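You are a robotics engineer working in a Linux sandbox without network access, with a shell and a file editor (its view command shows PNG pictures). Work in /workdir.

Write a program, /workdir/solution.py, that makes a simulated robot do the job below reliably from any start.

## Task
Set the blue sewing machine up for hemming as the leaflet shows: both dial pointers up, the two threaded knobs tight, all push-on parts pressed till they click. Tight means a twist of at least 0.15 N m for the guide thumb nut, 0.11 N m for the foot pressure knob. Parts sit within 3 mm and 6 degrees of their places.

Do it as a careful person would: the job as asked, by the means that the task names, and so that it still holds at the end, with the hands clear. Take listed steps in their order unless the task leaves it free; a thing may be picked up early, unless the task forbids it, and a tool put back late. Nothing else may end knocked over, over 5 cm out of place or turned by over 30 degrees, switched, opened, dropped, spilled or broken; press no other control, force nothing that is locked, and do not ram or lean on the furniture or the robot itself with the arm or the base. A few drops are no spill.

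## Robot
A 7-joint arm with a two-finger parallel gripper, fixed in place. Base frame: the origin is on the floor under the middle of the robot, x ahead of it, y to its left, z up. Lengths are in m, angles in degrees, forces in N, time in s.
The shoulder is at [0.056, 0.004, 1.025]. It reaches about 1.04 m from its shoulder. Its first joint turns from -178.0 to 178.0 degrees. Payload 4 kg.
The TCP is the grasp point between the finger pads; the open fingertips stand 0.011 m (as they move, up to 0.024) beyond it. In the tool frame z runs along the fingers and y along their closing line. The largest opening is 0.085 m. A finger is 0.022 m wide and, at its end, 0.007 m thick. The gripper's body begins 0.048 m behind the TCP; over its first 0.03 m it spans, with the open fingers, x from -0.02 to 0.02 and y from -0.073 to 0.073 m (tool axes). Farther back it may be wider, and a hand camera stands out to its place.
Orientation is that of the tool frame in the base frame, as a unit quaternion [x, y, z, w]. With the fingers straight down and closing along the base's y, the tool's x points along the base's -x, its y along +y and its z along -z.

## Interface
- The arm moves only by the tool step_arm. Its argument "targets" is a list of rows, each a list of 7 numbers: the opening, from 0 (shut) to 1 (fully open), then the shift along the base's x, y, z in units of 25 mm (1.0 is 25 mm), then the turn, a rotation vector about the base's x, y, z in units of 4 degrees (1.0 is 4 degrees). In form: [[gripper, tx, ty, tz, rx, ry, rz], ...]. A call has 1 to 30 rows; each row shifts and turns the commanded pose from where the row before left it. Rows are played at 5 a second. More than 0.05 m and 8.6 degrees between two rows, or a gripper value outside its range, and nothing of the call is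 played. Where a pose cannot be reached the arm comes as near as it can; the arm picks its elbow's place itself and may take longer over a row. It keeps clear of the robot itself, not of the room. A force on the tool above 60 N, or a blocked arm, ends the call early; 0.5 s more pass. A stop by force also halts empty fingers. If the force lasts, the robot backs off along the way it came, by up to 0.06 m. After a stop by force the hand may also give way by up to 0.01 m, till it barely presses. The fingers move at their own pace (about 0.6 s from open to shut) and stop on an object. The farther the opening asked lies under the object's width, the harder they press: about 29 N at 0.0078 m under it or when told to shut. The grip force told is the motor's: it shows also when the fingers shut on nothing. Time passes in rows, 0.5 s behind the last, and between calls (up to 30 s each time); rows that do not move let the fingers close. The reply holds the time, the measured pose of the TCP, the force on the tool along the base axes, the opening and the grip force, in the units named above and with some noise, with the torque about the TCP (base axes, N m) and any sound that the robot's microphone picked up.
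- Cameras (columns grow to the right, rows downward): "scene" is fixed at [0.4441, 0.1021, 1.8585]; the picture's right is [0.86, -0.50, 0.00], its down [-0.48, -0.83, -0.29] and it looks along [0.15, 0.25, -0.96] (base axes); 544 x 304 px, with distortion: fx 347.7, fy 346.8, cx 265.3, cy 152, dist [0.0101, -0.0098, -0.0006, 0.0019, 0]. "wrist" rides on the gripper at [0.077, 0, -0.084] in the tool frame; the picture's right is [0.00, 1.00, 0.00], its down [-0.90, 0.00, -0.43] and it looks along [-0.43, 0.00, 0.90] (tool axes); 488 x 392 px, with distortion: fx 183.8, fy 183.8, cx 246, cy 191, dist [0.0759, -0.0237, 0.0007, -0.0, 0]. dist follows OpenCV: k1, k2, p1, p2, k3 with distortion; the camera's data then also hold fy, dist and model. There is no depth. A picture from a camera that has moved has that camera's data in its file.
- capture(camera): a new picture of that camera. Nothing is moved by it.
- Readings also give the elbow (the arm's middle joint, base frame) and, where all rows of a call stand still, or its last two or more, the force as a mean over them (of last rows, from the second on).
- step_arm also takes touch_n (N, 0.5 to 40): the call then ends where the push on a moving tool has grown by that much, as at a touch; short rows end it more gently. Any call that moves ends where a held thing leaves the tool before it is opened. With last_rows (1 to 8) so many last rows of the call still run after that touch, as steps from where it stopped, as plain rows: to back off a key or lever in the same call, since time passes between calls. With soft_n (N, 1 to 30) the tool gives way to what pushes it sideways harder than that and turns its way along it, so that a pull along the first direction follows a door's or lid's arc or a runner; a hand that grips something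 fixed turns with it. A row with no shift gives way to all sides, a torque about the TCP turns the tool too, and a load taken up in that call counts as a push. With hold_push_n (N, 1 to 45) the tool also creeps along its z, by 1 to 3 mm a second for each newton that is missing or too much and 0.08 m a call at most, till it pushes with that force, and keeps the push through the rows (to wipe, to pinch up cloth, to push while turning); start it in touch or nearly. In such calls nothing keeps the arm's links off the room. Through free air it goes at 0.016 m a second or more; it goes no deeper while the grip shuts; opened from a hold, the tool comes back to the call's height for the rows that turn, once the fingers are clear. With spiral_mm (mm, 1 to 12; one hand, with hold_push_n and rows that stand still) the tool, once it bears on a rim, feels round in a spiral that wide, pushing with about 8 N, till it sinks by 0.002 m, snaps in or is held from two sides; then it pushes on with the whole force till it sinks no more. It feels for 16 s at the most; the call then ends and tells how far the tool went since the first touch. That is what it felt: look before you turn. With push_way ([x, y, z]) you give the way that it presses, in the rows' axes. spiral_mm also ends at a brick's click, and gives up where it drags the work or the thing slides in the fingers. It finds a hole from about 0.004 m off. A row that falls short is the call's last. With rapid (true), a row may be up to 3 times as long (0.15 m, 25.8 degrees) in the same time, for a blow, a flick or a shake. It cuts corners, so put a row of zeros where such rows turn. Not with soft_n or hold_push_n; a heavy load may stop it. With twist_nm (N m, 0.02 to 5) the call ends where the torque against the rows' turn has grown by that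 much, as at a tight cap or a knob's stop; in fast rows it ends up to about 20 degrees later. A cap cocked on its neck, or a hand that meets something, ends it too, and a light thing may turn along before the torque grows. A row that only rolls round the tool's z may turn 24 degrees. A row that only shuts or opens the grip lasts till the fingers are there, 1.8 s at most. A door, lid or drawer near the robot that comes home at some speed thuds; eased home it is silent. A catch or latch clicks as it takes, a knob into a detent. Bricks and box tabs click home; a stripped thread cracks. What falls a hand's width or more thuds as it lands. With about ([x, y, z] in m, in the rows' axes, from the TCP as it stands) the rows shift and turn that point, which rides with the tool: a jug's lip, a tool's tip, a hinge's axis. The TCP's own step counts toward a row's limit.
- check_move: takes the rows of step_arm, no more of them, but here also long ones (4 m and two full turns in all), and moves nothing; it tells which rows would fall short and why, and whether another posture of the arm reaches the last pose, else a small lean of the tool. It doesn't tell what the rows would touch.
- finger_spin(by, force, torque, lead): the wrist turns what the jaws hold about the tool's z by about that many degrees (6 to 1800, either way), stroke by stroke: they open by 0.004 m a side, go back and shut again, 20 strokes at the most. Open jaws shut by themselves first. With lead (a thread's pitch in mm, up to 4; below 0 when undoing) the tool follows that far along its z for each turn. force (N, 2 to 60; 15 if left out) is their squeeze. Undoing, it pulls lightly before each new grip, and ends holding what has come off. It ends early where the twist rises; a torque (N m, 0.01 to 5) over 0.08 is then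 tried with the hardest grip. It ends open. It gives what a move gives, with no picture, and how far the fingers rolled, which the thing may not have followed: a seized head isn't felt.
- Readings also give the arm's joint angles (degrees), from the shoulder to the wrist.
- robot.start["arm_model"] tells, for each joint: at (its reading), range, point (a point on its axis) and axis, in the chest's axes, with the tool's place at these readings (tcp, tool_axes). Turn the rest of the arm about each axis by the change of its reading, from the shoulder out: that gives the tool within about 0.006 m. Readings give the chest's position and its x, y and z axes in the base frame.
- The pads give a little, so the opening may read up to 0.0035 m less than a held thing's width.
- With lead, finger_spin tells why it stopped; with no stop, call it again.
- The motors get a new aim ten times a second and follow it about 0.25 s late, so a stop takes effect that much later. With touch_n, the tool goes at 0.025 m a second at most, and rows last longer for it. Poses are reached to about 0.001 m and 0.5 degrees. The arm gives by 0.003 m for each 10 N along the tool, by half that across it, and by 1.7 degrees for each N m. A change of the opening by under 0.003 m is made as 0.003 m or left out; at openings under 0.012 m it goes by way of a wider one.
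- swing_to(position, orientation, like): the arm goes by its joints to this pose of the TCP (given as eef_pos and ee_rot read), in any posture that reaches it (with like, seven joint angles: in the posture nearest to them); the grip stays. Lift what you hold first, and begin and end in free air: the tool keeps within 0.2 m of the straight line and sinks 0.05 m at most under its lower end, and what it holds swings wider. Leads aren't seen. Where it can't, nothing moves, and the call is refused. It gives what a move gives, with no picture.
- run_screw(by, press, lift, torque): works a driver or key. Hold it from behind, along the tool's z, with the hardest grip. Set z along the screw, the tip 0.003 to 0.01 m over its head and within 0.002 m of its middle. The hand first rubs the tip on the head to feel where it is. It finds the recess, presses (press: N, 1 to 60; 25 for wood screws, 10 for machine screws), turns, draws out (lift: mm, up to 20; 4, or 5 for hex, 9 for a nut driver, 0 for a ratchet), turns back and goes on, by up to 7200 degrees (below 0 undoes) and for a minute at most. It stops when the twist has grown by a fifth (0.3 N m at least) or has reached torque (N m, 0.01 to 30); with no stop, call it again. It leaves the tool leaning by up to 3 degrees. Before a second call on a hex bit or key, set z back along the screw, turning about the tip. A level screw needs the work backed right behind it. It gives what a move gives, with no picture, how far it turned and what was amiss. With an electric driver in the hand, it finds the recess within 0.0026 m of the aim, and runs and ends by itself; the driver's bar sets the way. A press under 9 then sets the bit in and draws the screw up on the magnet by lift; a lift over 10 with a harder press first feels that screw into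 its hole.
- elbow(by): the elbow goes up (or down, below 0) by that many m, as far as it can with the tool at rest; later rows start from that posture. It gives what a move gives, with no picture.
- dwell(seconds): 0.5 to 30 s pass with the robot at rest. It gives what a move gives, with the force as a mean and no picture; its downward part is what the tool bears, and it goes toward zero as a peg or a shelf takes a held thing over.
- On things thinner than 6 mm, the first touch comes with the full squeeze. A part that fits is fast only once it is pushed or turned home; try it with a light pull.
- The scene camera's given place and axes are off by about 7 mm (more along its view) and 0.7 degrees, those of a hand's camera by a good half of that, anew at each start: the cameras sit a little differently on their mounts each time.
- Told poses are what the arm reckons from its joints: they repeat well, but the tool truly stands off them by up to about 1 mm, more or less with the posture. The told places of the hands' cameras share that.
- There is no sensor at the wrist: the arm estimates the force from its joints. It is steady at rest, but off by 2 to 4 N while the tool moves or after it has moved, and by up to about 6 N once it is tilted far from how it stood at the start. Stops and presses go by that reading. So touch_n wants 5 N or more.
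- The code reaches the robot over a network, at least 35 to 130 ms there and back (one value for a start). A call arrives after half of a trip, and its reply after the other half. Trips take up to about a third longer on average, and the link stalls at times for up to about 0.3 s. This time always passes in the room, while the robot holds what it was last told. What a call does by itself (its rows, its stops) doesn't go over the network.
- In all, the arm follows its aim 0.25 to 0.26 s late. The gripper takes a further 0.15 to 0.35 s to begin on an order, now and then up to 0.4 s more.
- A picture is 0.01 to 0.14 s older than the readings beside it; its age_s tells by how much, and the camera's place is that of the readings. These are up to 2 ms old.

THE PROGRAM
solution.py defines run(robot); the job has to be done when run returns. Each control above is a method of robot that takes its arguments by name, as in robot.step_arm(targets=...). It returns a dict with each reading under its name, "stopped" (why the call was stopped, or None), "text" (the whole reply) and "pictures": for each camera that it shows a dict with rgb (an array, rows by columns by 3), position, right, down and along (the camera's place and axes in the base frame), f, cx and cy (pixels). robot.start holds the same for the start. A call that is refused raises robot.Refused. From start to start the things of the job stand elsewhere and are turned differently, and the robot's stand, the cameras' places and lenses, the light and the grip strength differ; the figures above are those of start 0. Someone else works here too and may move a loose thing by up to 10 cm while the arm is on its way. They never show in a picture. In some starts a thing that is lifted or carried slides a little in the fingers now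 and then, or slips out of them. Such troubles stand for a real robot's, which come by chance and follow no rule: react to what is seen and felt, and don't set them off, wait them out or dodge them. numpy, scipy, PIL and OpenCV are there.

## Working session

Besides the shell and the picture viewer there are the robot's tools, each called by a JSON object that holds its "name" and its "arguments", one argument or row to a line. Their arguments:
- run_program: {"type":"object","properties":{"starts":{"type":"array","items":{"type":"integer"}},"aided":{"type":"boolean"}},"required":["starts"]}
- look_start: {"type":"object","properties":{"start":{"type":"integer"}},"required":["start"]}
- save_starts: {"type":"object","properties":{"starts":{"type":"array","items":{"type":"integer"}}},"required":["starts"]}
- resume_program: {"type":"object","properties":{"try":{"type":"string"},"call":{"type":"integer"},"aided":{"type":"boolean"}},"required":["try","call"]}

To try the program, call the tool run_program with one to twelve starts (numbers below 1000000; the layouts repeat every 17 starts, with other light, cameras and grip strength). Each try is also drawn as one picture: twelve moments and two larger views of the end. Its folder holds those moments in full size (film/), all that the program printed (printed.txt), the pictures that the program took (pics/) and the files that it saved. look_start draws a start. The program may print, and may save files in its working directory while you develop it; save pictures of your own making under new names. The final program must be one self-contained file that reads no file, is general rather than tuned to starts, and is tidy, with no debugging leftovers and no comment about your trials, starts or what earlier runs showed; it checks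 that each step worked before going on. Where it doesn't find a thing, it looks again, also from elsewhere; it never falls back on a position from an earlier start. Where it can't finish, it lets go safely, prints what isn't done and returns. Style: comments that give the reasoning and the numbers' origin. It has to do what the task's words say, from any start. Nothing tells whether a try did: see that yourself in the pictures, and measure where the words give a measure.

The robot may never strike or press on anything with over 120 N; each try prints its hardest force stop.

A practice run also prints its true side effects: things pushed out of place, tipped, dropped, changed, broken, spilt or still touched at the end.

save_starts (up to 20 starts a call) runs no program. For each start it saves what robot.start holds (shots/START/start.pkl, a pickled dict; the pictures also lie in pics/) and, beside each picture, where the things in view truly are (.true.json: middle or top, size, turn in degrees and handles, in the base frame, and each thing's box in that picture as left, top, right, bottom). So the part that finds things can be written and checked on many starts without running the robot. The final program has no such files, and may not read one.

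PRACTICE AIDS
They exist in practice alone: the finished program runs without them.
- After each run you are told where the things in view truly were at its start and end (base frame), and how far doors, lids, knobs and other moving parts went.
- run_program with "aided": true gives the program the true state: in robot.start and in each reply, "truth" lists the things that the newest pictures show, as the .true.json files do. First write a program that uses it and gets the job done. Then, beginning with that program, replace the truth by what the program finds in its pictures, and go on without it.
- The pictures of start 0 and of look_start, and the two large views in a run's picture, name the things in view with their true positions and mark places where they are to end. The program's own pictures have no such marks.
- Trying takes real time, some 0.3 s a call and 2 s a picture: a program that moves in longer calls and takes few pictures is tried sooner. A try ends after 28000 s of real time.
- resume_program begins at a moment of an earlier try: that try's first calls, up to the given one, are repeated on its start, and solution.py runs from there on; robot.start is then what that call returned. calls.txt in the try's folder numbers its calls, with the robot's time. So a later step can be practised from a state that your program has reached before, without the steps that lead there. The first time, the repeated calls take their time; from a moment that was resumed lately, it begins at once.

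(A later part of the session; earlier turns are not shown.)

```bash
cd /workdir && cat src/f_sight.py src/f_tfinder.py src/g_plan.py
```

```text
# ------------------------------------------------------- finding the machine

MACHINE_EDGES = np.vstack([
    rectangle((-0.103, 0.103), (-0.022, 0.022), TOP, DARKER, 0.007),  # the black patch
    ring(0.0167, WELL_RIM, *WELL, LESS_BLUE),
    rectangle((-0.1725, -0.0973), (-0.0489, 0.0011), BED + 0.0006, LESS_BLUE),  # needle plate
])
# The far edge and the tip of each open finger's pad, in the tool frame.
FINGER_EDGES = np.vstack([
    edge for y, tip in ((-OPEN / 2, fingertip(OPEN)), (OPEN / 2, fingertip(OPEN)))
    for edge in (line((-FINGER_HALF, y, -0.022), (-FINGER_HALF, y, tip), -X, DARKER),
                 line((-FINGER_HALF, y, tip), (0.008, y, tip), Z, DARKER, 0.003))])


def level_grid(frame, x, y, step):
    """Points of a level rectangle in a frame, row by row along y."""
    grid = np.meshgrid(np.arange(*x, step), np.arange(*y, step), [0.0])
    return apply(frame, np.stack(grid, -1)[:, :, 0])


def spot_machine(view, centre, half, yaws):
    """Seek the machine's top, a black patch in a blue frame, within `half` of `centre`.
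    Gives a score (0.6 to 1 for the machine, under 0.3 for anything else) and its pose."""
    step = 0.004
    grid = level_grid(flat_pose(*centre, TABLE + TOP), *[(-half - 0.17, half + 0.17)] * 2, step)
    pixels = view.project(grid)
    rgb, free = view.sample(pixels), view.sample(pixels, view.free)
    log = np.log(rgb + 10)
    light = np.where(free > 0.5, log.mean(2), np.log(100)).astype(np.float32)
    # Blue paint has about as much blue as red and green; the warm room has far less.
    blue = (np.clip((log[..., 2] - log[..., 0] + 0.17) / 0.12, 0, 1) * (rgb.sum(2) > 120)
            * np.clip((log[..., 2] - log[..., 1] + 0.22) / 0.08, 0, 1) * free)
    best = (0.0, None)
    for yaw in yaws:
        x, y, _ = np.moveaxis(apply(turn(Z, -yaw), level_grid(np.eye(4), *[(-0.172, 0.174)] * 2, step)), 2, 0)
        patch = (abs(x) < 0.1) & (abs(y) < 0.019)
        frame = (x > -0.165) & (x < 0.11) & (abs(y) < 0.032) & ((abs(x) > 0.105) | (abs(y) > 0.024))
        patch, frame = (np.float32(mask / mask.sum()) for mask in (patch, frame))
        score = (np.clip(cv2.filter2D(light, -1, frame - patch), 0, 1.2)
                 * np.clip(cv2.filter2D(blue, -1, frame - patch / 2), 0, 1)
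                 * (grid @ turn(Z, yaw)[:3, 1] > 0))  # it faces its user
        at = np.unravel_index(score.argmax(), score.shape)
        if score[at] > best[0]:
            best = (score[at], flat_pose(*grid[at][:2], TABLE, yaw))
    return best


def calibrate(views, machine, mount, reaches):
    """Fit the machine's pose and the camera's seat to all views at once. The machine's
    edges fix the camera's turn; the open fingers fix its place against the hand.
    Gives both, and the share of the machine's outline that fits."""
    solids = [solid.placed(machine) for solid in MACHINE + FITTINGS]
    shown = [(view, MACHINE_EDGES[view.sees(moved(machine, MACHINE_EDGES)[:, 0], solids)]) for view in views]
    shown = [(view, edges) for view, edges in shown if len(edges) > 25]

    def poses(values):
        return machine @ nudge(np.r_[values[:3], 0, 0, values[3]]), mount @ nudge(values[4:])

    def scene(values):
        pose, seat = poses(values)
        for view in views:
            view.seat(seat)
        return ([(view, moved(pose, edges)) for view, edges in shown]
                + [(view, moved(view.tool, FINGER_EDGES)) for view in views])

    # The arm's reckoning of heights is off by up to 2 mm, which only many views can show.
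    spread = [0.01, 0.01, 0.002 if len(views) > 1 else 1e-5, 0.03] + [0.004] * 3 + [0.006] * 3
    values, shares = fit_edges(scene, np.array(spread), reaches)
    scene(values)
    return *poses(values), shares[:len(shown)].mean() if shown else 0.0


# --------------------------------------------------------- finding the parts

CONVINCING = 0.3
SHADES = np.array([[1, -1, 0], [-0.75, 1.75, -1], [1 / 3, 1 / 3, 1 / 3]])


def shades(rgb):
    """Redness, yellowness and lightness, which a change of light only shifts."""
    return np.log(rgb + 6) @ SHADES.T


def table_shades(views, machine):
    """The bare table round the machine is what the parts' colours are measured against."""
    spots = level_grid(machine, (-0.2, 0.25), (-0.27, 0.15), 0.02).reshape(-1, 3)
    solids = [solid.placed(machine) for solid in MACHINE]
    return np.median(np.vstack([shades(view.sample(view.project(spots)))[view.sees(spots, solids)]
                                for view in views]), 0)


@dataclass
class Sighting:
    part: Part
    pose: np.ndarray
    score: float  # up to 1; see CONVINCING


class Finder:
    """Seeks parts in a level rectangle, in one view or in many at once."""

    STEP = 0.0015

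    def __init__(self, views, frame, x, y, solids, table):
        self.views, self.frame, self.solids, self.table = views, frame, solids, table
        self.corner = np.array([x[0], y[0]])
        # Projecting every fourth point is enough; the others are interpolated.
        self.grid = level_grid(frame @ shift([1.5 * self.STEP, 1.5 * self.STEP, 0]), x, y, 4 * self.STEP)
        self.masks = [view.free * view.uncovered(solids, 1) for view in views]
        self.fields = {}

    def field(self, height):
        """The edges of all views, laid over each other on a level at this height. Only what
        truly is at that height adds up. Angles are doubled, so light and dark count alike."""
        if height not in self.fields:
            total, weights = 0, 0
            grid = self.grid + height * Z
            for view, mask in zip(self.views, self.masks):
                away = np.linalg.norm(view.eye - grid, axis=2)
                steep = np.clip(((view.eye[2] - grid[..., 2]) / away - 0.5) / 0.4, 0, 1)
                layers = np.dstack([view.project(grid), steep / away ** 2, away / view.focal[0] / self.STEP])
                layers = cv2.resize(layers.astype(np.float32), None, fx=4, fy=4)
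                pixels, weight, coarseness = layers[..., :2], layers[..., 2], layers[..., 3]
                level = np.log(view.sample(pixels, cv2.GaussianBlur(view.rgb, (0, 0), 0.6)) + 12)
                dx, dy = (cv2.Sobel(level, -1, *order, scale=1 / 8) for order in ((1, 0), (0, 1)))
                doubled = np.dstack([(dx * dx - dy * dy).sum(2), 2 * (dx * dy).sum(2)])
                faint = (0.05 / np.maximum(coarseness, 1)) ** 2
                weight = weight * (view.sample(pixels, mask) > 0.99)
                total += doubled * (weight / (np.linalg.norm(doubled, axis=2) + faint))[..., None]
                weights += weight
            self.fields[height] = total / np.maximum(weights, 0.5)[..., None]
        return self.fields[height]

    def candidates(self, part, foot, count):
        """The poses at which the edges best follow the outline of the part's top."""
        look = part.look
        edges = look.edges[np.abs(look.edges[:, 0, 2] - look.top) < look.depth]
        under = np.trunc((look.top - edges[:, 0, 2]) / 0.007) * 0.009
        levels = np.round((foot + look.top - under) / 0.003) * 0.003
        half = int(part.radius / self.STEP) + 2
        best, best_yaw = np.full(self.field(levels[0]).shape[:2], -1.0), 0.0
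        for yaw in np.arange(0, look.turns or 1, np.degrees(0.003 / part.radius)):
            fit = 0
            for level in set(levels):
                turned = moved(turn(Z, yaw), edges[levels == level])
                columns, rows = (np.round(turned[:, 0, :2] / self.STEP).astype(int) + half).T
                twice = 2 * np.radians(heading(turned[:, 1]) + 90)
                kernel = np.zeros((2 * half + 1, 2 * half + 1, 2), np.float32)
                np.add.at(kernel, (rows, columns), np.c_[np.cos(twice), np.sin(twice)] / len(edges))
                fit += sum(cv2.filter2D(self.field(level)[..., k], -1, kernel[..., k],
                                        borderType=cv2.BORDER_CONSTANT) for k in (0, 1))
            best_yaw, best = np.where(fit > best, yaw, best_yaw), np.maximum(best, fit)
        rows, columns = np.nonzero((best == cv2.dilate(best, np.ones((9, 9)))) & (best > 0.15))
        return [self.frame @ flat_pose(*self.corner + self.STEP * np.array([columns[k], rows[k]]),
                                       foot, best_yaw[rows[k], columns[k]])
                for k in np.argsort(-best[rows, columns])[:count]]

    def search(self, part, foot, count=10):
        sightings = [judge(part, pose, self.views, self.solids, self.table)
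                     for pose in self.candidates(part, foot, count)]
        return sorted(sightings, key=lambda sighting: -sighting.score)


def strangeness(part, pose, views, solids, table):
    """How unlike the part's colours those at this pose are, in squared spreads."""
    look, costs, holes = part.look, [], []
    points = apply(pose, np.vstack([look.top * Z, look.face]))
    # The face may be in shadow or in a glare, where the picture's channels run into their limit.
    usual, spread = np.array(look.colour)
    gains = np.arange(-1.5, 2.01, 0.1)
    full = table + usual + gains[:, None] * Z
    expected = shades(np.clip(np.exp(full @ inverse(SHADES).T) - 6, 0, 253))
    left = np.linalg.norm(expected[:, :2], axis=1) / np.linalg.norm(full[:, :2], axis=1)
    tolerance = np.maximum(np.minimum(left, 1)[:, None] * spread * [1, 1, 0], [0.05, 0.03, 0.1])
    for view in views:
        seen, rgb = view.sees(points, solids), view.sample(view.project(points))
        if seen.mean() > 0.25:
            face = shades(np.median(rgb[1:][seen[1:]], 0))
            misses = (face - expected) / tolerance
            costs.append(min(30, ((misses ** 2).sum(1) + (gains / spread[2]) ** 2).min()))
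            holes += [shades(rgb[0])[2] - face[2]] * int(seen[0])
    hole = np.nan_to_num(max(np.median(holes), -0.7) - look.hole) if holes else 0.0
    return np.mean(costs or 30) + (hole / 0.22) ** 2


def judge(part, pose, views, solids, table):
    """Lay a part's outline on the views, and score outline and colours together."""
    views = [view for view in views if angle_between(view.eye - pose[:3, 3], pose[:3, 2]) < 58]
    views = sorted(views, key=lambda view: np.linalg.norm(view.eye - pose[:3, 3]))
    solids = [solid for solid in solids if solid.distance(pose[:3, 3]) < 0.25]
    views = [view for view in views if view.sees(apply(pose, part.look.face[::3]), solids).mean() > 0.25]
    if strangeness(part, pose, views, solids, table) > 25:
        return Sighting(part, pose, 0.0)
    pose, share = align(views[:4], part.outline, pose,
                        freedom(0.004, 0.004, 0, 0, 0, 0.1 * part.keyed), solids + part.at(pose))
    return Sighting(part, pose, share * np.exp(-strangeness(part, pose, views, solids, table) / 16))


def assign(sightings):
    """Give each part the sighting that suits all of them best: no two parts in one place."""
    parts = list(dict.fromkeys(sighting.part for sighting in sightings))
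    spots, chosen = [], {}
    for sighting in sorted(sightings, key=lambda sighting: -sighting.score):
        near = [np.linalg.norm(sighting.pose[:2, 3] - spot) < 0.012 for spot in spots] + [True]
        if near.index(True) == len(spots):
            spots.append(sighting.pose[:2, 3])
        chosen.setdefault((parts.index(sighting.part), near.index(True)), sighting)
    worth = np.zeros((len(parts), len(spots)))
    for pair, sighting in chosen.items():
        worth[pair] = np.log(max(sighting.score / CONVINCING, 1))
    return {chosen[pair].part: chosen[pair].pose
            for pair in zip(*linear_sum_assignment(worth, maximize=True)) if worth[pair] > 0}


# ------------------------------------------------------------ choosing grips

HOVER = 0.055  # from this far over a part the wrist camera sees it beyond the fingertips
STANDOFF = 0.025  # a held part waits this far before its pin or socket
PICK_PLAY, RELEASE_PLAY = 0.01, 0.005  # how much wider than the part the fingers open


@dataclass(eq=False)
class Style:
    """How the hand stands on a part: its pose for each side from which it may come."""
    width: float
    sides: tuple
    grasps: np.ndarray
    cost: float = 0.0


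@dataclass
class Approach:
    """The hand coming in on a straight line."""
    cost: float
    tool: np.ndarray  # its pose at the end
    way: np.ndarray  # from there back to the beginning
    gap: float  # between the fingers
    posture: np.ndarray  # the joints at the beginning


@dataclass
class Carry:
    """One way to take a part, with the approaches by which it can then be delivered."""
    width: float
    grasp: np.ndarray  # the tool in the frame of the part, once that is between the pads
    pick: Approach
    places: list  # the cheapest first

    @property
    def cost(self):
        return self.pick.cost + self.places[0].cost


def styles(holds, leans):
    return [Style(hold.width, hold.sides, hold.grasps(lean, aside), (lean / 56) ** 2 + 2 * bool(aside))
            for hold in holds for lean in leans
            for aside in (0.0, hold.play, -hold.play)[:3 if hold.play and abs(lean) <= 30 else 1]]


def spun(grasp, width):
    """The style of a grip that is already given, turned all round about z."""
    return Style(width, ALL_ROUND, turn(Z, np.array(ALL_ROUND, float)) @ grasp)


def approaches(motion, solids, frame, distance, play, choice, roll=0.0):
    """For each style and each side, the approach down the z of a part's frame, if there is one.
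    Those that leave the hand little room cost more. With `roll`, one finger goes lower."""
    near = [solid for solid in solids[1:] if solid.distance(frame[:3, 3]) < 0.2 + distance]
    found = {}
    for style in choice:
        gap = style.width + play
        tips, body = cloud(fingers(gap), 0.006), cloud(hand_body(gap))
        pads = shift((fingertip(gap) - 0.005) * Z)
        grasps = style.grasps @ pads @ turn(X, roll) @ inverse(pads)
        ways = np.stack([frame @ shift(share * distance * Z) @ grasps for share in (1, 0.5, 0)], 1)
        q, costs = motion.rate(solids, ways)
        for k in np.flatnonzero(np.isfinite(costs)):
            room = distance_to(near + solids[:1], apply(ways[k], body)).min() - 0.003
            if room >= 0:
                room = min(room, distance_to(near + solids[:bool(roll)], apply(ways[k], tips)).min() + 0.0005)
            if room >= 0:
                cost = costs[k] + style.cost + 3 * max(0, 1 - room / 0.012) ** 2 + bool(roll)
                found.setdefault(style, {})[k] = Approach(cost, ways[k, -1], distance * frame[:3, 2], gap, q[k])
    return found


def by_cost(things):
    return sorted(things, key=lambda thing: thing.cost)


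def listed(options):
    """The approaches of all styles, the cheapest first."""
    return by_cost(approach for sides in options.values() for approach in sides.values())


def cheapest(options, count):
    """Keep only the styles with the cheapest approaches."""
    return dict(sorted(options.items(), key=lambda pair: min(a.cost for a in pair[1].values()))[:count])


def carries(part, picks, places):
    """Join the approaches at both ends, the cheapest first. A part may be taken from one side
    and delivered from another if it looks the same after that turn."""
    found = []
    for style in (style for style in picks if style in places):
        joined = [Carry(style.width, inverse(part.inner) @ style.grasps[a], pick,
                        by_cost(place for b, place in places[style].items()
                                if (style.sides[b] - style.sides[a]) % (part.look.turns or 1) == 0))
                  for a, pick in picks[style].items()]
        found += by_cost(carry for carry in joined if carry.places)[:3]
    return by_cost(found)
```

```bash
cd /workdir && cat src/h_lookout.py src/i_handler.py
```

```text
# -------------------------------------------------------------- looking round

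# Places of the camera, in the machine's frame, from which the table is seen twice over.
SURVEY = ((-0.16, -0.2), (-0.38, -0.2), (-0.4, 0.0), (-0.3, 0.13), (-0.1, 0.12),
          (0.08, 0.12), (0.27, 0.12), (0.24, -0.04), (0.26, -0.22), (0.05, -0.21))
REGION = (-0.54, 0.38), (-0.34, 0.27)  # where parts are sought, in the machine's frame
# A part that has fallen may roll farther, or stay on the machine.
FAR_LOOKS, TOP_LOOKS = ((-0.6, -0.15), (-0.6, 0.08), (-0.05, -0.14)), ((-0.12, -0.03), (0.06, -0.03))
WHOLE_TABLE = box((-0.75, 0.42), (-0.31, 0.35), (-0.01, 0))
MACHINE_DECKS = (box((-0.189, 0.113), (-0.123, 0.044), (0, BED)), box((-0.169, RIGHT), (FRONT, 0.037), (BED, TOP)))
# Looks at the machine with the hand turned tell the camera's errors from the machine's pose.
CROSS_LOOKS = (((0.05, -0.1), 180), ((-0.12, -0.12), -60), ((-0.15, -0.06), 0))


def slab(height):
    """The table, and whatever may stand on it up to this height."""
    return box((-1.5, 1.5), (-1.5, 1.5), (0, TABLE + height))


class Lookout(Motion):
    """Knows where the machine and the parts are, and keeps that up to date."""

    def __init__(self, robot):
        super().__init__(robot)
        self.machine = None
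        self.mount = np.eye(4)  # how the wrist camera truly sits
        self.table = None  # the shades of the bare table
        self.places = {}  # the pose of each part that is neither lost nor in the hand
        self.last_seen = {}  # where each lost part went missing
        self.fitted = []  # the parts that are on the machine

    def solids(self, but=None):
        """All that is in the way; the table comes first."""
        return ([slab(0.0)] + [solid.placed(self.machine) for solid in MACHINE + FITTINGS + FURNITURE]
                + [solid for part, pose in self.places.items() if part is not but for solid in part.at(pose)])

    def snap(self):
        self.call("dwell", seconds=0.5)  # lets the arm settle and gives a fresh reading
        picture = self.robot.capture(camera="wrist")["pictures"]["wrist"]
        return View(picture, self.reading["eef_pos"], fingers(self.gap) + hand_body(self.gap), self.mount)

    def look_from(self, spot, lowest=0.27, azimuth=90):
        """Look down from over a spot in the machine's frame, as low and as steeply as the
        arm can. Gives a list with the view, or an empty one if there is no way."""
        solids = self.solids() + [slab(0.1)]  # no part is taller than that
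        choices = np.array([(height, azimuth + twist, lean) for height in lowest + 0.04 * np.arange(6)
                            for twist in range(-60, 61, 20) for lean in range(-45, 16, 10)])
        height, twist, lean = choices.T
        tools = self.machine @ pointing_down(twist, lean)
        eyes = apply(self.machine, np.c_[np.tile(spot, (len(tools), 1)), height])
        tools[:, :3, 3] = eyes - tools[:, :3, :3] @ CAMERA[:3, 3]
        q, cost = self.rate(solids, tools[:, None])
        cost += 15 * height + ((lean + 12) / 20) ** 2 + ((twist - azimuth) / 45) ** 2
        points = cloud(fingers(OPEN) + hand_body(OPEN), 0.016)
        cost[distance_to(solids, apply(tools, points)).min(1) < 0.03] = np.inf
        for best in np.argsort(cost)[:3]:
            if np.isfinite(cost[best]) and self.travel(solids, tools[best], q[best]):
                self.grip(OPEN)
                return [self.snap()]
        return []

    def sightings(self):
        """Rough poses of the machine from the scene camera, the arm stepping aside in turn."""
        bearing = heading(self.tool[:3, 3] - self.arm.shoulder)
        for aside in (None, -60, 60, 0):
            if aside is not None:
                posture = high_posture(np.clip(bearing + aside, -100, 100), self.joints[6])
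                self.travel([slab(0.28)], self.arm.forward(posture[None])[0][0], posture)
            view = View(self.robot.capture(camera="scene")["pictures"]["scene"])
            score, pose = spot_machine(view, (0.3, 0), 0.7, range(0, 360, 4))
            if score > (0.6 if aside is None else 0.4):
                yield pose

    def find_machine(self):
        """Find the machine and confirm it from close by. Gives that view."""
        self.grip(OPEN)
        for self.machine in self.sightings():
            for view in self.look_from((-0.03, -0.08), lowest=0.39):
                yaw = heading(self.machine[:3, 0])
                score, pose = spot_machine(view, self.machine[:2, 3], 0.06, yaw + np.arange(-9, 9.1, 1.5))
                if score > 0.35:
                    pose, mount, share = calibrate([view], pose, np.eye(4), (12, 8, 4, 2))
                    if share > 0.5:
                        self.machine, self.mount = pose, mount
                        return view
        raise Trouble("the sewing machine was not found")

    def survey(self):
        """Look the whole table over, and calibrate the camera with all these views."""
        views = [self.find_machine()]
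        for spot in SURVEY:
            views += self.look_from(spot)
        for spot, azimuth in CROSS_LOOKS:
            views += self.look_from(spot, azimuth=azimuth)
        self.machine, self.mount, _ = calibrate(views, self.machine, self.mount, (6, 3, 1.5, 1.5))
        for view in views:
            view.mask_hand()
        self.table = table_shades(views, self.machine)
        finder = Finder(views, self.machine, *REGION, [solid.placed(self.machine) for solid in MACHINE], self.table)
        self.places = assign([sighting for part in (*PARTS, RACK) for foot in {part.rests, 0.0}
                              for sighting in finder.search(part, foot)])

    def lose(self, part, where):
        self.places.pop(part, None)
        self.last_seen[part] = where
        if part in self.fitted:
            self.fitted.remove(part)

    def take_as_fitted(self, part):
        self.places[part] = self.machine @ part.seat
        self.fitted.append(part)

    def screens(self, part, ground):
        """What may hide a part that lies at the height of `ground` from the camera."""
        solids = [solid.placed(self.machine) for solid in MACHINE] + [
            solid for other, pose in self.places.items() if other is not part for solid in other.at(pose)]
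        return [solid for solid in solids if cloud([solid], 1.0)[:, 2].max() > ground + 0.003]

    def sight(self, part, views, table):
        """The best sighting of a part, however it lies: on this piece of the table, on the machine,
        on the rack or on the top cover."""
        decks = [solid.placed(self.machine) for solid in (table, *MACHINE_DECKS)] + [
            solid for other in (RACK, COVER) if other in self.places for solid in other.at(self.places[other])]
        seat = self.machine @ part.seat
        sightings = [judge(part, seat, views, self.screens(part, seat[2, 3] + part.height), self.table)]
        for deck in decks:
            frame, reach = deck.frame @ shift(deck.half[2] * Z), deck.half[:2] + part.radius + 0.01
            finder = Finder(views, frame, *np.c_[-reach, reach], self.screens(part, frame[2, 3]), self.table)
            # The post and the spool pin stand only in the rack's holes.
            foot = self.machine[2, 3] + part.rests - frame[2, 3] if part in (POST, SPOOL_PIN) else 0.0
            for stance in STANCES[part] if foot > -0.02 else STANCES[part][1:]:
                sightings += [sighting for sighting in finder.search(stance, foot * (stance is part), 12)
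                              if deck.distance(sighting.pose[:3, 3]) < 0.004 + abs(foot)]
        # Where two stances look alike, the upright one is the likelier.
        return max(sightings, key=lambda sighting: sighting.score * (1 if sighting.part is part else 0.85))

    def search(self, part):
        """Seek a lost part from three sides round where it went missing, and then everywhere."""
        x, y, z = apply(inverse(self.machine), self.last_seen.get(part, self.machine[:3, 3]))
        lowest = 0.38 if z > TOP and MACHINE_DECKS[1].distance(np.array([x, y, TOP])) < 0.03 else 0.27
        views = [view for offset in ((0, -0.06), (-0.07, 0.05), (0.07, 0.05))
                 for view in self.look_from(np.clip(np.add((x, y), offset), (-0.6, -0.24), (0.3, 0.13)), lowest)]
        best = self.sight(part, views, box((x - 0.15, x + 0.15), (y - 0.15, y + 0.15), (-0.01, 0)))
        if best.score < 1.5 * CONVINCING:
            views += [view for spot in SURVEY + FAR_LOOKS for view in self.look_from(spot)]
            views += [view for spot in TOP_LOOKS for view in self.look_from(spot, 0.38)]
            best = self.sight(part, views, WHOLE_TABLE)
        if best.score < CONVINCING:
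            raise Trouble("it was not found")
        self.places[part] = best.pose @ best.part.inner
        if np.linalg.norm((inverse(self.machine @ part.seat) @ self.places[part])[:3, 3] * [1, 1, 0.2]) < 0.004:
            self.take_as_fitted(part)

    def spot_again(self, part, view):
        """The pose of a loose part as this view shows it, or None if it is not where it was.
        Where the view cannot tell, the known pose stands."""
        stance, frame = stance_of(part, self.places[part])
        screens = [solid for solid in self.screens(part, frame[2, 3] + 0.012)]
        if (angle_between(view.eye - frame[:3, 3], Z) > 55
                or view.sees(apply(frame, stance.look.face), screens).mean() < 0.4):
            return self.places[part]
        best = judge(stance, frame, [view], screens, self.table)
        if best.score < 2 * CONVINCING:
            span = (-stance.radius - 0.02, stance.radius + 0.02)
            others = [sighting for sighting in Finder([view], frame, span, span, screens, self.table).search(stance, 0.0)
                      if np.linalg.norm(sighting.pose[:3, 3] - frame[:3, 3]) < 0.012
                      and sighting.score > best.score + 0.1]
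            best = others[0] if others else best
        if best.score < 0.6 * CONVINCING:
            return None
        return (best.pose if stance.keyed else flat_pose(*best.pose[:3, 3], heading(frame[:3, 0]))) @ stance.inner


# ---------------------------------------------------------- handling the parts

# Fingertip corners in two of the top cover's holes can draw it over the table.
IN_HOLES = Hold(0.061, 0.009, (-90, 90), -0.01, 0, on_corner=True)
STEEP_LEANS = tuple(range(-60, 46, 15))  # two of them can add up to a quarter turn
# Places round the machine, in its frame, by which a part can be carried low over the table.
LOW_ROAD = ((-0.29, 0.0), (-0.27, -0.17), (-0.12, -0.19), (0.04, -0.19), (0.21, -0.17), (0.24, 0.0))


class Handler(Lookout):
    """Picks parts up, and moves them to where they can be gripped as their seats need it."""

    def __init__(self, robot):
        super().__init__(robot)
        self.held = None  # the part in the fingers
        self.carry = None  # how it is held, and where it can go
        self.origin = None  # its pose before it was taken
        self.way_out = np.zeros(3)  # the shift that takes the hand out of a narrow place
        self.setbacks = 0  # in the present step
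        self.chance = np.random.default_rng(0)

    def call(self, control, **arguments):
        """Any reply may show that the held part is gone."""
        stopped = super().call(control, **arguments)
        if self.held and ("left the tool" in self.reading["text"] or not self.holding()):
            part, foot = self.held, (self.tool @ inverse(self.carry.grasp))[:3, 3]
            self.held, self.load = None, []
            x, y, z = apply(inverse(self.machine @ part.seat), foot)
            if np.hypot(x, y) < 0.006 and z < part.entry + (0.003 if part.feel else -0.003):
                self.take_as_fitted(part)  # it was on its pin; in doubt, a touch will tell
            else:
                self.lose(part, foot)
            self.grip(self.carry.width + RELEASE_PLAY)
            raise Trouble("it slipped out of the fingers")
        return stopped

    def holding(self):
        """The pads give a little, so the gap may read up to 3.5 mm under the part's width."""
        return -min(0.004, 0.7 * self.carry.width) < self.gap - self.carry.width < 0.003

    def toll(self, q):
        """A small part is carried low, level and well inside the table's edge."""
        if not self.held:
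            return super().toll(q)
        poses = inverse(self.machine) @ self.arm.forward(q)[0] @ inverse(self.carry.grasp)
        return (poses[:, 2, 3] / 0.1 + np.minimum(angle_between(poses[:, :3, 2], Z) / 20, 2)
                + np.clip(-0.22 - poses[:, 1, 3], 0, 0.1) / 0.005)

    def junctions(self, ends):
        postures = super().junctions(ends)
        if self.held:
            spots = apply(self.machine, np.c_[LOW_ROAD, np.full(len(LOW_ROAD), 0.12)])
            for q, tool in zip(ends, self.arm.forward(ends)[0]):
                swing = heading(spots - self.arm.shoulder) - heading(tool[:3, 3] - self.arm.shoulder)
                tools = turn(Z, swing) @ tool
                tools[:, :3, 3] = spots
                found = self.arm.refine(q + np.outer(swing, np.eye(7)[0]), tools, 12)
                postures += list(found[(found[:, 3] > 16) & (np.abs(found[:, 0]) < 125)])
        return postures

    def varied(self, options):
        """The cheapest options first; after setbacks, dearer ones get their turn as well."""
        return sorted(options, key=lambda option: option.cost + self.setbacks * self.chance.random())

    def go_before(self, options):
        """Travel to the beginning of the first of these approaches that the arm can get to."""
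        for approach in options[:5]:
            if not self.held:
                self.grip(min(approach.gap, self.opening))
            if self.travel(self.solids(), shift(approach.way) @ approach.tool, approach.posture):
                if not self.held:
                    self.grip(approach.gap)
                return approach
        raise Trouble("there is no free way for the arm")

    def come_in(self, target, way, touch=8, early=0.012, beyond=0.0):
        """Go to a tool pose against `way`, the last of it by touch. Gives how much is left."""
        axis, self.way_out = unit(way), way
        self.reach(shift(early * axis) @ target)
        self.straight(shift(-beyond * axis) @ target, 0.004, touch_n=touch)
        return (self.tool[:3, 3] - target[:3, 3]) @ axis

    def back_out(self):
        way, self.way_out = self.way_out, np.zeros(3)
        if way.any():
            self.straight(shift(way) @ self.tool)

    def bear(self, axis, force, rows=5, **options):
        """Press against an axis with this force."""
        return self.rest(rows, hold_push_n=force, push_way=(-axis).tolist(), **options)

    def confirm(self, part):
        """Look at a part from over it. If it still lies as planned, gives the small change
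        from its planned to its exact pose."""
        planned, pose = self.places[part], self.spot_again(part, self.snap())
        if pose is None:
            self.lose(part, planned[:3, 3])
            raise Trouble("it was not where it had been seen")
        self.places[part] = pose
        if np.abs(apply(pose, cloud(part.shape)) - apply(planned, cloud(part.shape))).max() > 0.005:
            raise Trouble("it has shifted")
        return pose @ inverse(planned)

    def pick(self, part, options):
        """Take a part by the best of these carries that the arm can get to."""
        options = self.varied(options)
        approach = self.go_before([carry.pick for carry in options])
        carry = next(carry for carry in options if carry.pick is approach)
        tool = self.confirm(part) @ approach.tool
        if self.come_in(tool, approach.way) > 0.003:
            self.lose(part, tool[:3, 3])
            raise Trouble("the fingers met something above it")
        self.grip(0.0)
        # The pads centre the part between them; along them it stays where the hand came to rest.
        off = shift((inverse(tool) @ self.tool)[:3, 3] * [1, 0, 1])
        self.carry = replace(carry, grasp=carry.grasp @ off,
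                             places=[replace(place, tool=place.tool @ off) for place in carry.places])
        if not self.holding():
            self.lose(part, tool[:3, 3])
            raise Trouble("the fingers did not get hold of it")
        self.held, self.origin = part, self.places.pop(part)
        self.load = part.at(inverse(self.carry.grasp))
        self.back_out()

    def let_go(self, pose):
        """Open the fingers on the held part, which stays at this pose, and draw back."""
        self.places[self.held] = pose
        self.held, self.load = None, []
        self.grip(self.carry.width + RELEASE_PLAY)
        self.back_out()

    def put_down(self, places):
        part, approach = self.held, self.go_before(places)
        pose = approach.tool @ inverse(self.carry.grasp)
        left = self.come_in(approach.tool, approach.way, 6, beyond=0.001)
        if left > 0.005 and part in PEGGED:
            self.bear(Z, 8, 10, spiral_mm=4)  # its peg has missed the hole in the rack
        elif left > 0.008:
            raise Trouble("something lies where it was to be put down")
        self.let_go(pose)
        frame = stance_of(part, pose)[1]
        if angle_between(frame[:3, 2], Z) > 1 or frame[2, 3] > self.machine[2, 3] + part.rests + 0.003:
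            self.lose(part, frame[:3, 3])  # it was not let go at rest, so it has to be looked for

    def put_back(self):
        """Put the held part where it came from or, after setbacks, on a free spot."""
        back = replace(self.carry.pick, cost=0.0, tool=self.origin @ self.carry.grasp)
        self.put_down(self.varied([back] + self.landings(self.held, self.carry.grasp, self.carry.width)[:4]))

    def move(self, part, options):
        self.pick(part, options)
        self.put_down(self.carry.places)

    def free_spots(self, part):
        """Places on the table for a part, the most open and the best within reach first."""
        spots = level_grid(self.machine, (-0.42, 0.27), (-0.235, 0.1), 0.025).reshape(-1, 3)
        room = (distance_to(self.solids(but=part)[1:], spots + 0.005 * Z)
                - max(stance.radius for stance in STANCES[part]))
        stretch = np.linalg.norm((spots - self.arm.shoulder)[:, :2], axis=1)
        order = np.argsort(((stretch - 0.52) / 0.15) ** 2 - np.minimum(room, 0.07) / 0.02)
        chosen = []
        for spot in spots[order][room[order] > 0.02]:
            if all(np.linalg.norm(spot - other) > 0.06 for other in chosen):
                chosen.append(spot)
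        return chosen[:10]

    def seatings(self, part, choice):
        """The approaches by which a part can be brought to its seat."""
        end = self.machine @ part.seat @ shift(part.drop * Z)
        return approaches(self, self.solids(but=part), end, part.entry + STANDOFF - part.drop,
                          RELEASE_PLAY, choice)

    def landings(self, part, grasp, width, sideways=False):
        """The approaches that let a part down on a free spot, so nearly upright that it falls
        on its foot. From upside down that takes two turns, with a rest `sideways` between them."""
        body, choice = cloud(part.shape), []
        tipping = np.degrees(np.arctan2(body[body[:, 2] < 1e-4, 0].max(), body[:, 2].mean()))
        for lean in STEEP_LEANS:
            tool = pointing_down(0.0, lean)
            pose = tool @ inverse(grasp)
            tilt, points = angle_between(pose[:3, 2], Z), apply(pose, body)
            if tilt < 0.85 * tipping or (sideways and abs(tilt - part.falls[0]) < 4):
                lowest = min(points[:, 2].min(), apply(tool, cloud(fingers(width)))[:, 2].min() - 0.002)
                tool = shift(-np.r_[points[:, :2].mean(0), lowest]) @ tool
                choice.append(replace(spun(tool, width), cost=(lean / 56) ** 2 + tilt / 20))
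        for spot in self.free_spots(part) if choice else ():
            places = listed(approaches(self, self.solids(but=part), shift(spot), 0.04, RELEASE_PLAY, choice))
            if places:
                return places
        return []

    def onward(self, part, pose, seatings):
        """The carries that take a part on from this pose: to its seat or, if it has fallen over,
        back onto its foot. The pegged parts do not stand, and are fitted as they lie."""
        solids, (stance, frame) = self.solids(but=part), stance_of(part, pose)
        if stance is part:
            return carries(part, approaches(self, solids, pose, HOVER, PICK_PLAY, seatings), seatings)
        picks = approaches(self, solids, frame, HOVER, PICK_PLAY, styles(stance.holds, STEEP_LEANS))
        found = []
        for style, sides in picks.items():
            for side in sorted(sides, key=lambda side: sides[side].cost)[:2]:
                grasp = inverse(stance.inner) @ style.grasps[side]
                if part in PEGGED:
                    places = listed(self.seatings(part, [spun(grasp, style.width)]))
                else:
                    places = self.landings(part, grasp, style.width, stance is not STANCES[part][1])
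                found += [Carry(style.width, grasp, sides[side], places)] * bool(places)
        return by_cost(found)

    def any_picks(self, part):
        """Ways to take a part just to move it: the usual ones first, then a much finer choice."""
        solids, (stance, frame) = self.solids(but=part), stance_of(part, self.places[part])
        picks = approaches(self, solids, frame, HOVER, PICK_PLAY, styles(stance.holds, LEANS))
        fine = [replace(hold, sides=tuple(range(-180, 180, 6)), play=0.007)
                for hold in stance.holds[-1:] if hold.sides == ALL_ROUND]
        for roll in (0.0, 12.0, -12.0):
            if not picks:
                picks = approaches(self, solids, frame, 0.03, PICK_PLAY - 0.002,
                                   styles(fine, range(-66, 43, 6)), roll)
        return cheapest(picks, 6)

    def moves_aside(self, part, seatings=None):
        """The carries to a free spot; with `seatings`, to one from which the part can be taken on."""
        stance, picks, best = stance_of(part, self.places[part])[0], self.any_picks(part), (np.inf, [])
        for tried, spot in enumerate(self.free_spots(part) if picks else ()):
            for yaw in range(0, stance.look.turns or 1, 30):
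                frame = flat_pose(*spot, yaw)
                found = carries(stance, picks, approaches(self, self.solids(but=part), frame, 0.04,
                                                          RELEASE_PLAY, picks))
                then = [0.0]
                if found and seatings:
                    then = [carry.cost for carry in self.onward(part, frame @ stance.inner, seatings)]
                if found and then and found[0].places[0].cost + then[0] < best[0]:
                    best = found[0].places[0].cost + then[0], found
            if best[0] < 6 + tried:
                break
        return best[1]

    def cover_drags(self, seatings):
        """Ways to draw the top cover to where it can be gripped, the shortest first."""
        solids, pose = self.solids(but=COVER), self.places[COVER]
        choice = [Style(IN_HOLES.width, IN_HOLES.sides, IN_HOLES.grasps(lean, 0.002 * np.sign(lean)))
                  for lean in (-24, 24, -18, -35, 35)]
        starts = approaches(self, solids, pose, 0.04, 0.0, choice)
        for length in (0.015, 0.025, 0.035, 0.05, 0.07):
            for angle in (90, -90, 60, -60, 120, -120):
                way = length * (pose @ turn(Z, float(angle)))[:3, 0]
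                swept = np.array([apply(shift(share * way) @ pose, cloud(COVER.shape)) for share in (0.5, 1)])
                if distance_to(solids[1:], swept).min() > 0.006:
                    ends = approaches(self, solids, shift(way) @ pose, 0.04, 0.0, starts)
                    # The fingers have to lean the way they pull, or they would ride up out of the holes.
                    found = [carry for carry in carries(COVER, starts, ends) if carry.pick.tool[:3, 2] @ way < 0]
                    end = shift(way - 0.003 * unit(way)) @ pose
                    if found and any(carry.cost < 5 for carry in self.onward(COVER, end, seatings)):
                        yield found[0].pick, way

    def drag_cover(self, approach, way):
        self.go_before([approach])
        tool = self.confirm(COVER) @ approach.tool
        if self.come_in(tool, approach.way, 5) > 0.002:
            raise Trouble("the fingers missed its holes")
        self.straight(shift(way) @ self.tool, 0.005, touch_n=15)
        self.places[COVER] = shift((self.tool - tool)[:3, 3] * [1, 1, 0]) @ self.places[COVER]
        self.back_out()

    def make_way(self, part, seatings):
        """Get a part into a place where it can be taken: move it, or else its neighbour."""
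        if stance_of(part, self.places[part])[0] not in PEGGED:
            found = self.moves_aside(part, cheapest(seatings, 4))
            if found:
                return self.move(part, found)
        for drag in self.cover_drags(seatings) if part is COVER else ():
            return self.drag_cover(*drag)
        points = apply(self.places[part], cloud(part.shape))
        gaps = {other: distance_to(other.at(pose), points).min() for other, pose in self.places.items()
                if other not in (part, RACK, *PEGGED, *self.fitted)}
        for other in sorted((other for other in gaps if gaps[other] < 0.08), key=gaps.get):
            found = self.moves_aside(other)
            if found:
                return self.move(other, found)
        raise Trouble("the hand cannot get at it")

    def fetch(self, part):
        """Take a part so that it can be fitted. False if it first had to be moved or turned."""
        seatings = self.seatings(part, styles(part.holds[:1], part.leans))
        if not seatings:
            raise Trouble("the hand cannot get to its seat")
        found = self.onward(part, self.places[part], seatings)
        if not found:
            self.make_way(part, seatings)
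        elif part in PEGGED or stance_of(part, self.places[part])[0] is part:
            self.pick(part, found)
        else:
            self.move(part, found)
        return self.held is part
```

```bash
cd /workdir && cat src/j_job.py; cat dev/tail.py; cat dev/xdial.py
```

```text
# ------------------------------------------------------------------ the job

PITCH = 0.001  # of both threads, which are six turns long
STROKE_STEP = 7.5  # degrees a row
OVER_TOP = 0.002  # touches are planned to end this high, as the well's parts lie under its rim
SEATED = 0.0025  # inside the 3 mm that are allowed; a touch is good to about 1 mm


class Job(Handler):
    """Fits the parts one after the other."""

    @property
    def clicked(self):
        return "snap" in self.heard

    def wiggle(self, axis, angle, force):
        """Turn the held part about its axis while leaning on it, which frees it where it binds."""
        middle = (self.tool @ inverse(self.carry.grasp))[:3, 3]
        self.play(np.tile(np.r_[0, 0, 0, axis * angle / 3], (3, 1)), hold_push_n=force,
                  push_way=(-axis).tolist(), about=(middle - self.tool[:3, 3]).tolist())

    def turn_in_hand(self):
        """How far the held dial has turned as its knurls settled between the pads."""
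        dial, view = self.held, self.snap()
        pose = view.tool @ inverse(self.carry.grasp)
        found, share = align([view], dial.outline, pose, freedom(0.002, 0.002, 0, 0, 0, 0.06),
                             dial.at(pose), (4, 2.5, 1.5, 1.5))
        return heading((inverse(pose) @ found)[:3, 0]) if share > 0.3 else 0.0

    def insert(self, part):
        """Slide the held part onto its pin or into its socket, and let go of it."""
        approach, grasp = self.go_before(self.varied(self.carry.places)), self.carry.grasp
        target, axis, entry = approach.tool @ inverse(grasp), unit(approach.way), part.entry - part.drop
        end = target @ turn(Z, -self.turn_in_hand() if part in DIALS else 0.0) @ grasp

        def left():
            return (self.tool[:3, 3] - end[:3, 3]) @ axis

        for width in (4, 7):
            if self.come_in(end, approach.way, 7, entry + 0.006, 0.004) > max(entry - 0.003, 0.002):
                self.bear(axis, 25 if part.clicks else 8, 10, spiral_mm=width)
            if self.clicked or left() < max(entry - 0.002, 0.002):
                break
        else:
            raise Trouble("it does not go in")
        if part.clicks:
            # Push fits need up to 24 N, and the force reading is up to 4 N off.
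            for force in (12, 20, 27, 32):
                if not self.clicked:
                    self.bear(axis, force)
        else:
            # It may catch again on a shoulder farther down, or bind on one of two pins.
            for angle in (1.0, 2.0, 3.0) if part.keyed else (0.0,):
                if left() > 0.002:
                    self.bear(axis, 8, 10, spiral_mm=3)
                for share in (1, -2, 1) if angle else ():
                    if left() > 0.002:
                        self.wiggle(axis, share * angle, 7)
            if left() > 0.006:
                raise Trouble("it sticks on its way down")
        if abs(self.force @ axis) > 5:
            self.bear(axis, 1, 4)  # a bent arm would spring forward as the fingers open
        self.fitted.append(part)
        self.let_go(target @ shift(-part.drop * Z))

    def touches(self, part):
        """The approaches that set the shut fingertips on a part that is on the machine."""
        x, z = part.feel
        along, aside = (x, 0.0) if part.keyed else (0.0, x)  # a round part can be felt all round
        tips = Hold(0.0, z + OVER_TOP, part.holds[0].sides, along, on_corner=True)
        choice = [Style(0.0, tips.sides, tips.grasps(lean, aside * np.sign(lean)), (lean / 40) ** 2)
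                  for lean in LEANS if lean or not aside]
        options = listed(approaches(self, self.solids(but=part), self.places[part], 0.03, 0.0, choice))
        return self.varied(replace(option, cost=option.cost + self.miss(option.tool) / 0.02) for option in options)

    def feel(self, part, touch):
        """Set the fingertips on a part. Gives how much higher it stands than it should."""
        height = self.come_in(touch.tool, touch.way, 7, 0.018, OVER_TOP + 0.005) + OVER_TOP
        if not -0.0035 < height < part.entry + 0.002:
            self.lose(part, self.places[part][:3, 3])
            raise Trouble("the fingertips do not feel it in its place")
        return height

    def take_off_again(self, part, height, reason):
        """Count a part that will not go home as a loose one, which lies this far over its seat."""
        self.fitted.remove(part)
        self.places[part] = self.places[part] @ shift(height * Z)
        raise Trouble(reason)

    def press_home(self, part):
        """Feel that a part is down; if it is not, press it till it clicks or rub it till it drops."""
        touch = self.go_before(self.touches(part))
        axis, height = unit(touch.way), self.feel(part, touch)
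        for force in (14, 24, 32):
            if part.clicks and not self.clicked:
                self.bear(axis, force)
            elif not part.clicks and height > SEATED:
                self.bear(axis, force / 2, 10, spiral_mm=4)
                height = self.feel(part, touch)
        self.back_out()
        if not (self.clicked if part.clicks else height <= SEATED):
            self.take_off_again(part, height, "it does not go home")

    def stroke_plan(self, part):
        """The longest turn that the hand can give a knob: the tool's poses along it, clockwise and
        with the knob right down, and the approach to the first of them."""
        seat, solids = self.machine @ part.seat, self.solids(but=part)
        # A leaning pad touches the most of a low knob with its corner just past the axis.
        hold = Hold(part.holds[0].width, part.height / 2 - 0.0037,
                    tuple(np.arange(180, -180, -STROKE_STEP)), on_corner=True)
        choice = [Style(hold.width, hold.sides, hold.grasps(lean, 0.001 * np.sign(lean)), (lean / 56) ** 2)
                  for lean in (0, -12, 12, -24, 24, 30, -36)]
        options = approaches(self, solids, seat, 0.03, PICK_PLAY, choice)
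        for rows in range(12, 3, -1):
            runs = [[sides.get((first + k) % len(hold.sides)) for k in range(rows + 1)]
                    for sides in options.values() for first in sides]
            runs = [run for run in runs if all(run)]
            if runs:
                strokes = np.array([[approach.tool for approach in run] for run in runs])
                postures, costs = self.rate(solids, strokes[:, ::2])
                costs += [max(approach.cost for approach in run) for run in runs]
                best = (costs + self.setbacks * self.chance.random(len(costs))).argmin()
                if costs[best] < 8 or (np.isfinite(costs[best]) and rows <= 6):
                    return strokes[best], replace(runs[best][0], posture=postures[best])
        raise Trouble("the hand has no room to turn it")

    def wind(self, stroke, approach, height, turns):
        """Turn a knob that stands `height` over its seat, stroke by stroke, following it down."""
        sweep, floor = STROKE_STEP * (len(stroke) - 1) / 360, min(height, 0.0)
        axis = np.zeros(3)  # where the knob is felt to be, against where it is thought to be

        def pull(planned):
            """A hand that grips the knob is drawn to its middle along the closing line."""
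            closing = unit(planned[:3, 1] * [1, 1, 0])
            return closing * np.clip(closing @ (self.tool[:3, 3] - planned[:3, 3] - axis), -0.002, 0.002)

        self.go_before([approach])
        self.come_in(shift(height * Z) @ stroke[0], approach.way)
        for _ in range(int(np.ceil(turns / sweep))):
            begin = self.tool
            self.grip(0.0)
            axis += pull(stroke[0])
            heights = np.maximum(height - np.linspace(0, PITCH * sweep, len(stroke)), floor)
            stopped = self.follow((shift(axis + heights[:, None] * Z) @ stroke)[1:], begin)
            if stopped and "left the tool" not in stopped:  # pads that slip may be taken for a loss
                raise Trouble("the hand was stopped as it turned")
            reached = np.argmin([angle_between(pose[:3, 1], self.tool[:3, 1]) for pose in stroke])
            axis += pull(stroke[reached])
            height = heights[reached]
            self.grip(approach.gap)
            self.follow(shift(axis + height * Z) @ stroke[np.r_[reached - 1:0:-1, 0, 0]])
        self.back_out()

    def screw(self, part):
        """Run a knob down its thread and tighten it. The arm's torque reading is too rough to stop
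        by, so the pads serve as a clutch: they slip on the knob at 0.17 N m or more. It is tight
        once it is down and the fingertips feel that a whole turn of the hand took it no lower."""
        stroke, approach = self.stroke_plan(part)
        touch = self.go_before(self.touches(part))
        height, idle = self.feel(part, touch), 0
        self.back_out()
        if height > part.drop + 0.003:
            self.take_off_again(part, height, "it is not on its thread")
        for _ in range(8):
            self.wind(stroke, approach, height, max(height / PITCH, 1))
            self.go_before([touch])
            before, height = height, self.feel(part, touch)
            self.back_out()
            idle = idle + 1 if before - height < 0.35 * PITCH else 0
            if idle and height < idle * SEATED / 2:
                return
            if idle == 2:
                break
        raise Trouble("it does not run down its thread")

    def fit(self, part):
        """Bring a part to its seat from wherever it is by now, and check that it is home."""
        for _ in range(8):
            if part not in self.places:
                self.search(part)
            if part not in self.fitted and self.fetch(part):
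                self.insert(part)
            if part in self.fitted:
                break
        else:
            raise Trouble("the hand cannot get at it")
        if part.twist:
            self.screw(part)
        elif part.feel and not (part.clicks and self.clicked):
            self.press_home(part)

    def get_clear(self):
        """After a setback: leave the narrow place, and put back what is still in the fingers."""
        if not self.held and self.opening == 0 and self.gap > 0.002:
            self.grip(self.gap + RELEASE_PLAY)
        self.back_out()
        if self.held:
            self.put_back()

    def withdraw(self):
        posture = high_posture(np.clip(self.joints[0], -100, 100), self.joints[6])
        if not self.travel(self.solids(), self.arm.forward(posture[None])[0][0], posture):
            self.straight(shift(0.03 * Z) @ self.tool, touch_n=8)
            raise Trouble("there is no free way for the arm")

    def see_through(self, name, step, *arguments):
        """Do a step, with more tries after setbacks. False if it could not be done."""
        self.heard = ""
        for self.setbacks in range(8):
            try:
                self.get_clear()
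                step(*arguments)
                return True
            except (Trouble, self.robot.Refused) as trouble:
                print(f"{name}: {trouble}")
        return False

    def run(self):
        left = list(PARTS)
        if self.see_through("looking round", self.survey):
            while left and self.see_through(left[0].name, self.fit, left[0]):
                left.pop(0)
            self.see_through("taking the hand away", self.withdraw)
        print("Not done: " + ", ".join(part.name for part in left) if left else "The machine is set up.")


def run(robot):
    Job(robot).run()

import pickle,re,traceback
np.set_printoptions(suppress=True,linewidth=200,legacy="1.25")
SKIP=True
class Tap:
    def __init__(s,robot,dev): s.r=robot; s.last=None; s.start=robot.start; s.Refused=robot.Refused; s.dev=dev
    def __getattr__(s,c):
        def f(**a):
            d=s.dev
            try: R=getattr(s.r,c)(**a)
            except s.Refused as e: d.note('REFUSED',c,str(e)[:60]); raise
            if c=='capture': s.last=R; return R
            t=[l for l in R['text'].split('\n') if not re.match(r'(time_s|eef_pos|ee_rot|wrist_force|torque|finger_gap|finger_force|joint angles|elbow|joints allow a turn about the tool.s z of|chest \w+|mean force):',l)]
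            T=shift(R['eef_pos']); T[:3,:3]=Rotation.from_quat(R['ee_rot']).as_matrix()
            d.calls.append(dict(c=c,opt={k:v for k,v in a.items() if k not in('targets','like','position','orientation')},rows=a.get('targets'),pos=a.get('position'),n=len(a.get('targets',[])),t=R['time_s'],tool=T,F=R['wrist_force'],T=R['torque'],gap=R['finger_gap'],ff=R['finger_force'],text=' '.join(t),stack='/'.join(d.stack),part=d.part and d.part.name,q=np.array(R['joint angles'])))
            return R
        return f
class Dev(Job):
    def __init__(s,robot):
        super().__init__(Tap(robot,s)); s.log=[]; s.calls=[]; s.stack=['s']; s.part=None; s.lines=[]
    def note(s,*a): s.lines.append(f"{s.reading['time_s']:.0f} "+' '.join(map(str,a)))
    def snap(s):
        v=super().snap(); r=s.robot.last
        s.log.append(dict(tag='/'.join(s.stack),part=s.part and s.part.name,pic=r['pictures']['wrist'],reading={k:v for k,v in s.reading.items() if k!='pictures'},truth=r.get('truth'),places={p.name:T for p,T in s.places.items()},held=s.held and s.held.name,grasp=s.held and s.carry.grasp,fitted=[p.name for p in s.fitted]))
        return v
    def fit(s,p):
        s.part=p
        try: super().fit(p)
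        except Trouble as t:
            s.note('TROUBLE',p.name,t)
            if SKIP and 'not found' in str(t): print('SKIP',p.name); return
            raise
        s.stack.append('check'); s.snap(); s.stack.pop()
    def see_through(s,name,*a):
        r=super().see_through(name,*a)
        if not r: print('FAILED',name)
        return r or SKIP
    def feel(s,p,t):
        h=super().feel(p,t); s.note('HEIGHT',p.name,round(h*1e3,1)); return h
    def turn_in_hand(s):
        a=super().turn_in_hand(); s.note('TURN',s.held.name,round(a,1)); return a
    def sight(s,p,views,table):
        b=super().sight(p,views,table); P=inverse(s.machine)@b.pose@b.part.inner
        s.note('SIGHT',p.name,len(views),(P[:3,3]*1e3).round(),f"t{angle_between(P[:3,2],Z):.0f} s{b.score:.2f}"); return b
def wrap_(name):
    f=getattr(Dev,name)
    def g(s,*a,**k):
        s.stack.append(name)
        try: return f(s,*a,**k)
        finally: s.stack.pop()
    setattr(Dev,name,g)
for n_ in ('pick','insert','press_home','feel','screw','wind','search','put_down','drag_cover','make_way','travel','get_clear'): wrap_(n_)
DEV=Dev
def run(robot):
    d=DEV(robot)
    try: d.run()
    except Exception as e: print(d.part and d.part.name,traceback.format_exc()[-500:])
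    finally: pickle.dump(dict(log=d.log,calls=d.calls,lines=d.lines,machine=d.machine,mount=d.mount,table=d.table,start={k:v for k,v in robot.start.items() if k!='pictures'}),open('log.pkl','wb'))

class XDial(Dev):
    off=0
    def turn_in_hand(s):
        a=super().turn_in_hand(); k=int(abs(s.machine[0,3])*1e5)%6
        s.off={0:25,1:-25}.get(k,0)*(s.held is LENGTH_DIAL); return a-s.off
    def bear(s,axis,force,rows=5,**o):
        r=super().bear(axis,force,rows,**o)
        if s.off and force==27:
            while not s.clicked and abs(s.off)>1:
                d=-2.5*np.sign(s.off); super().bear(axis,3,3); s.wiggle(axis,d,3); s.off+=d; super().bear(axis,27)
            s.note('DIAL clicked' if s.clicked else 'DIAL none',s.off); s.off=0
        return r
DEV=XDial
```

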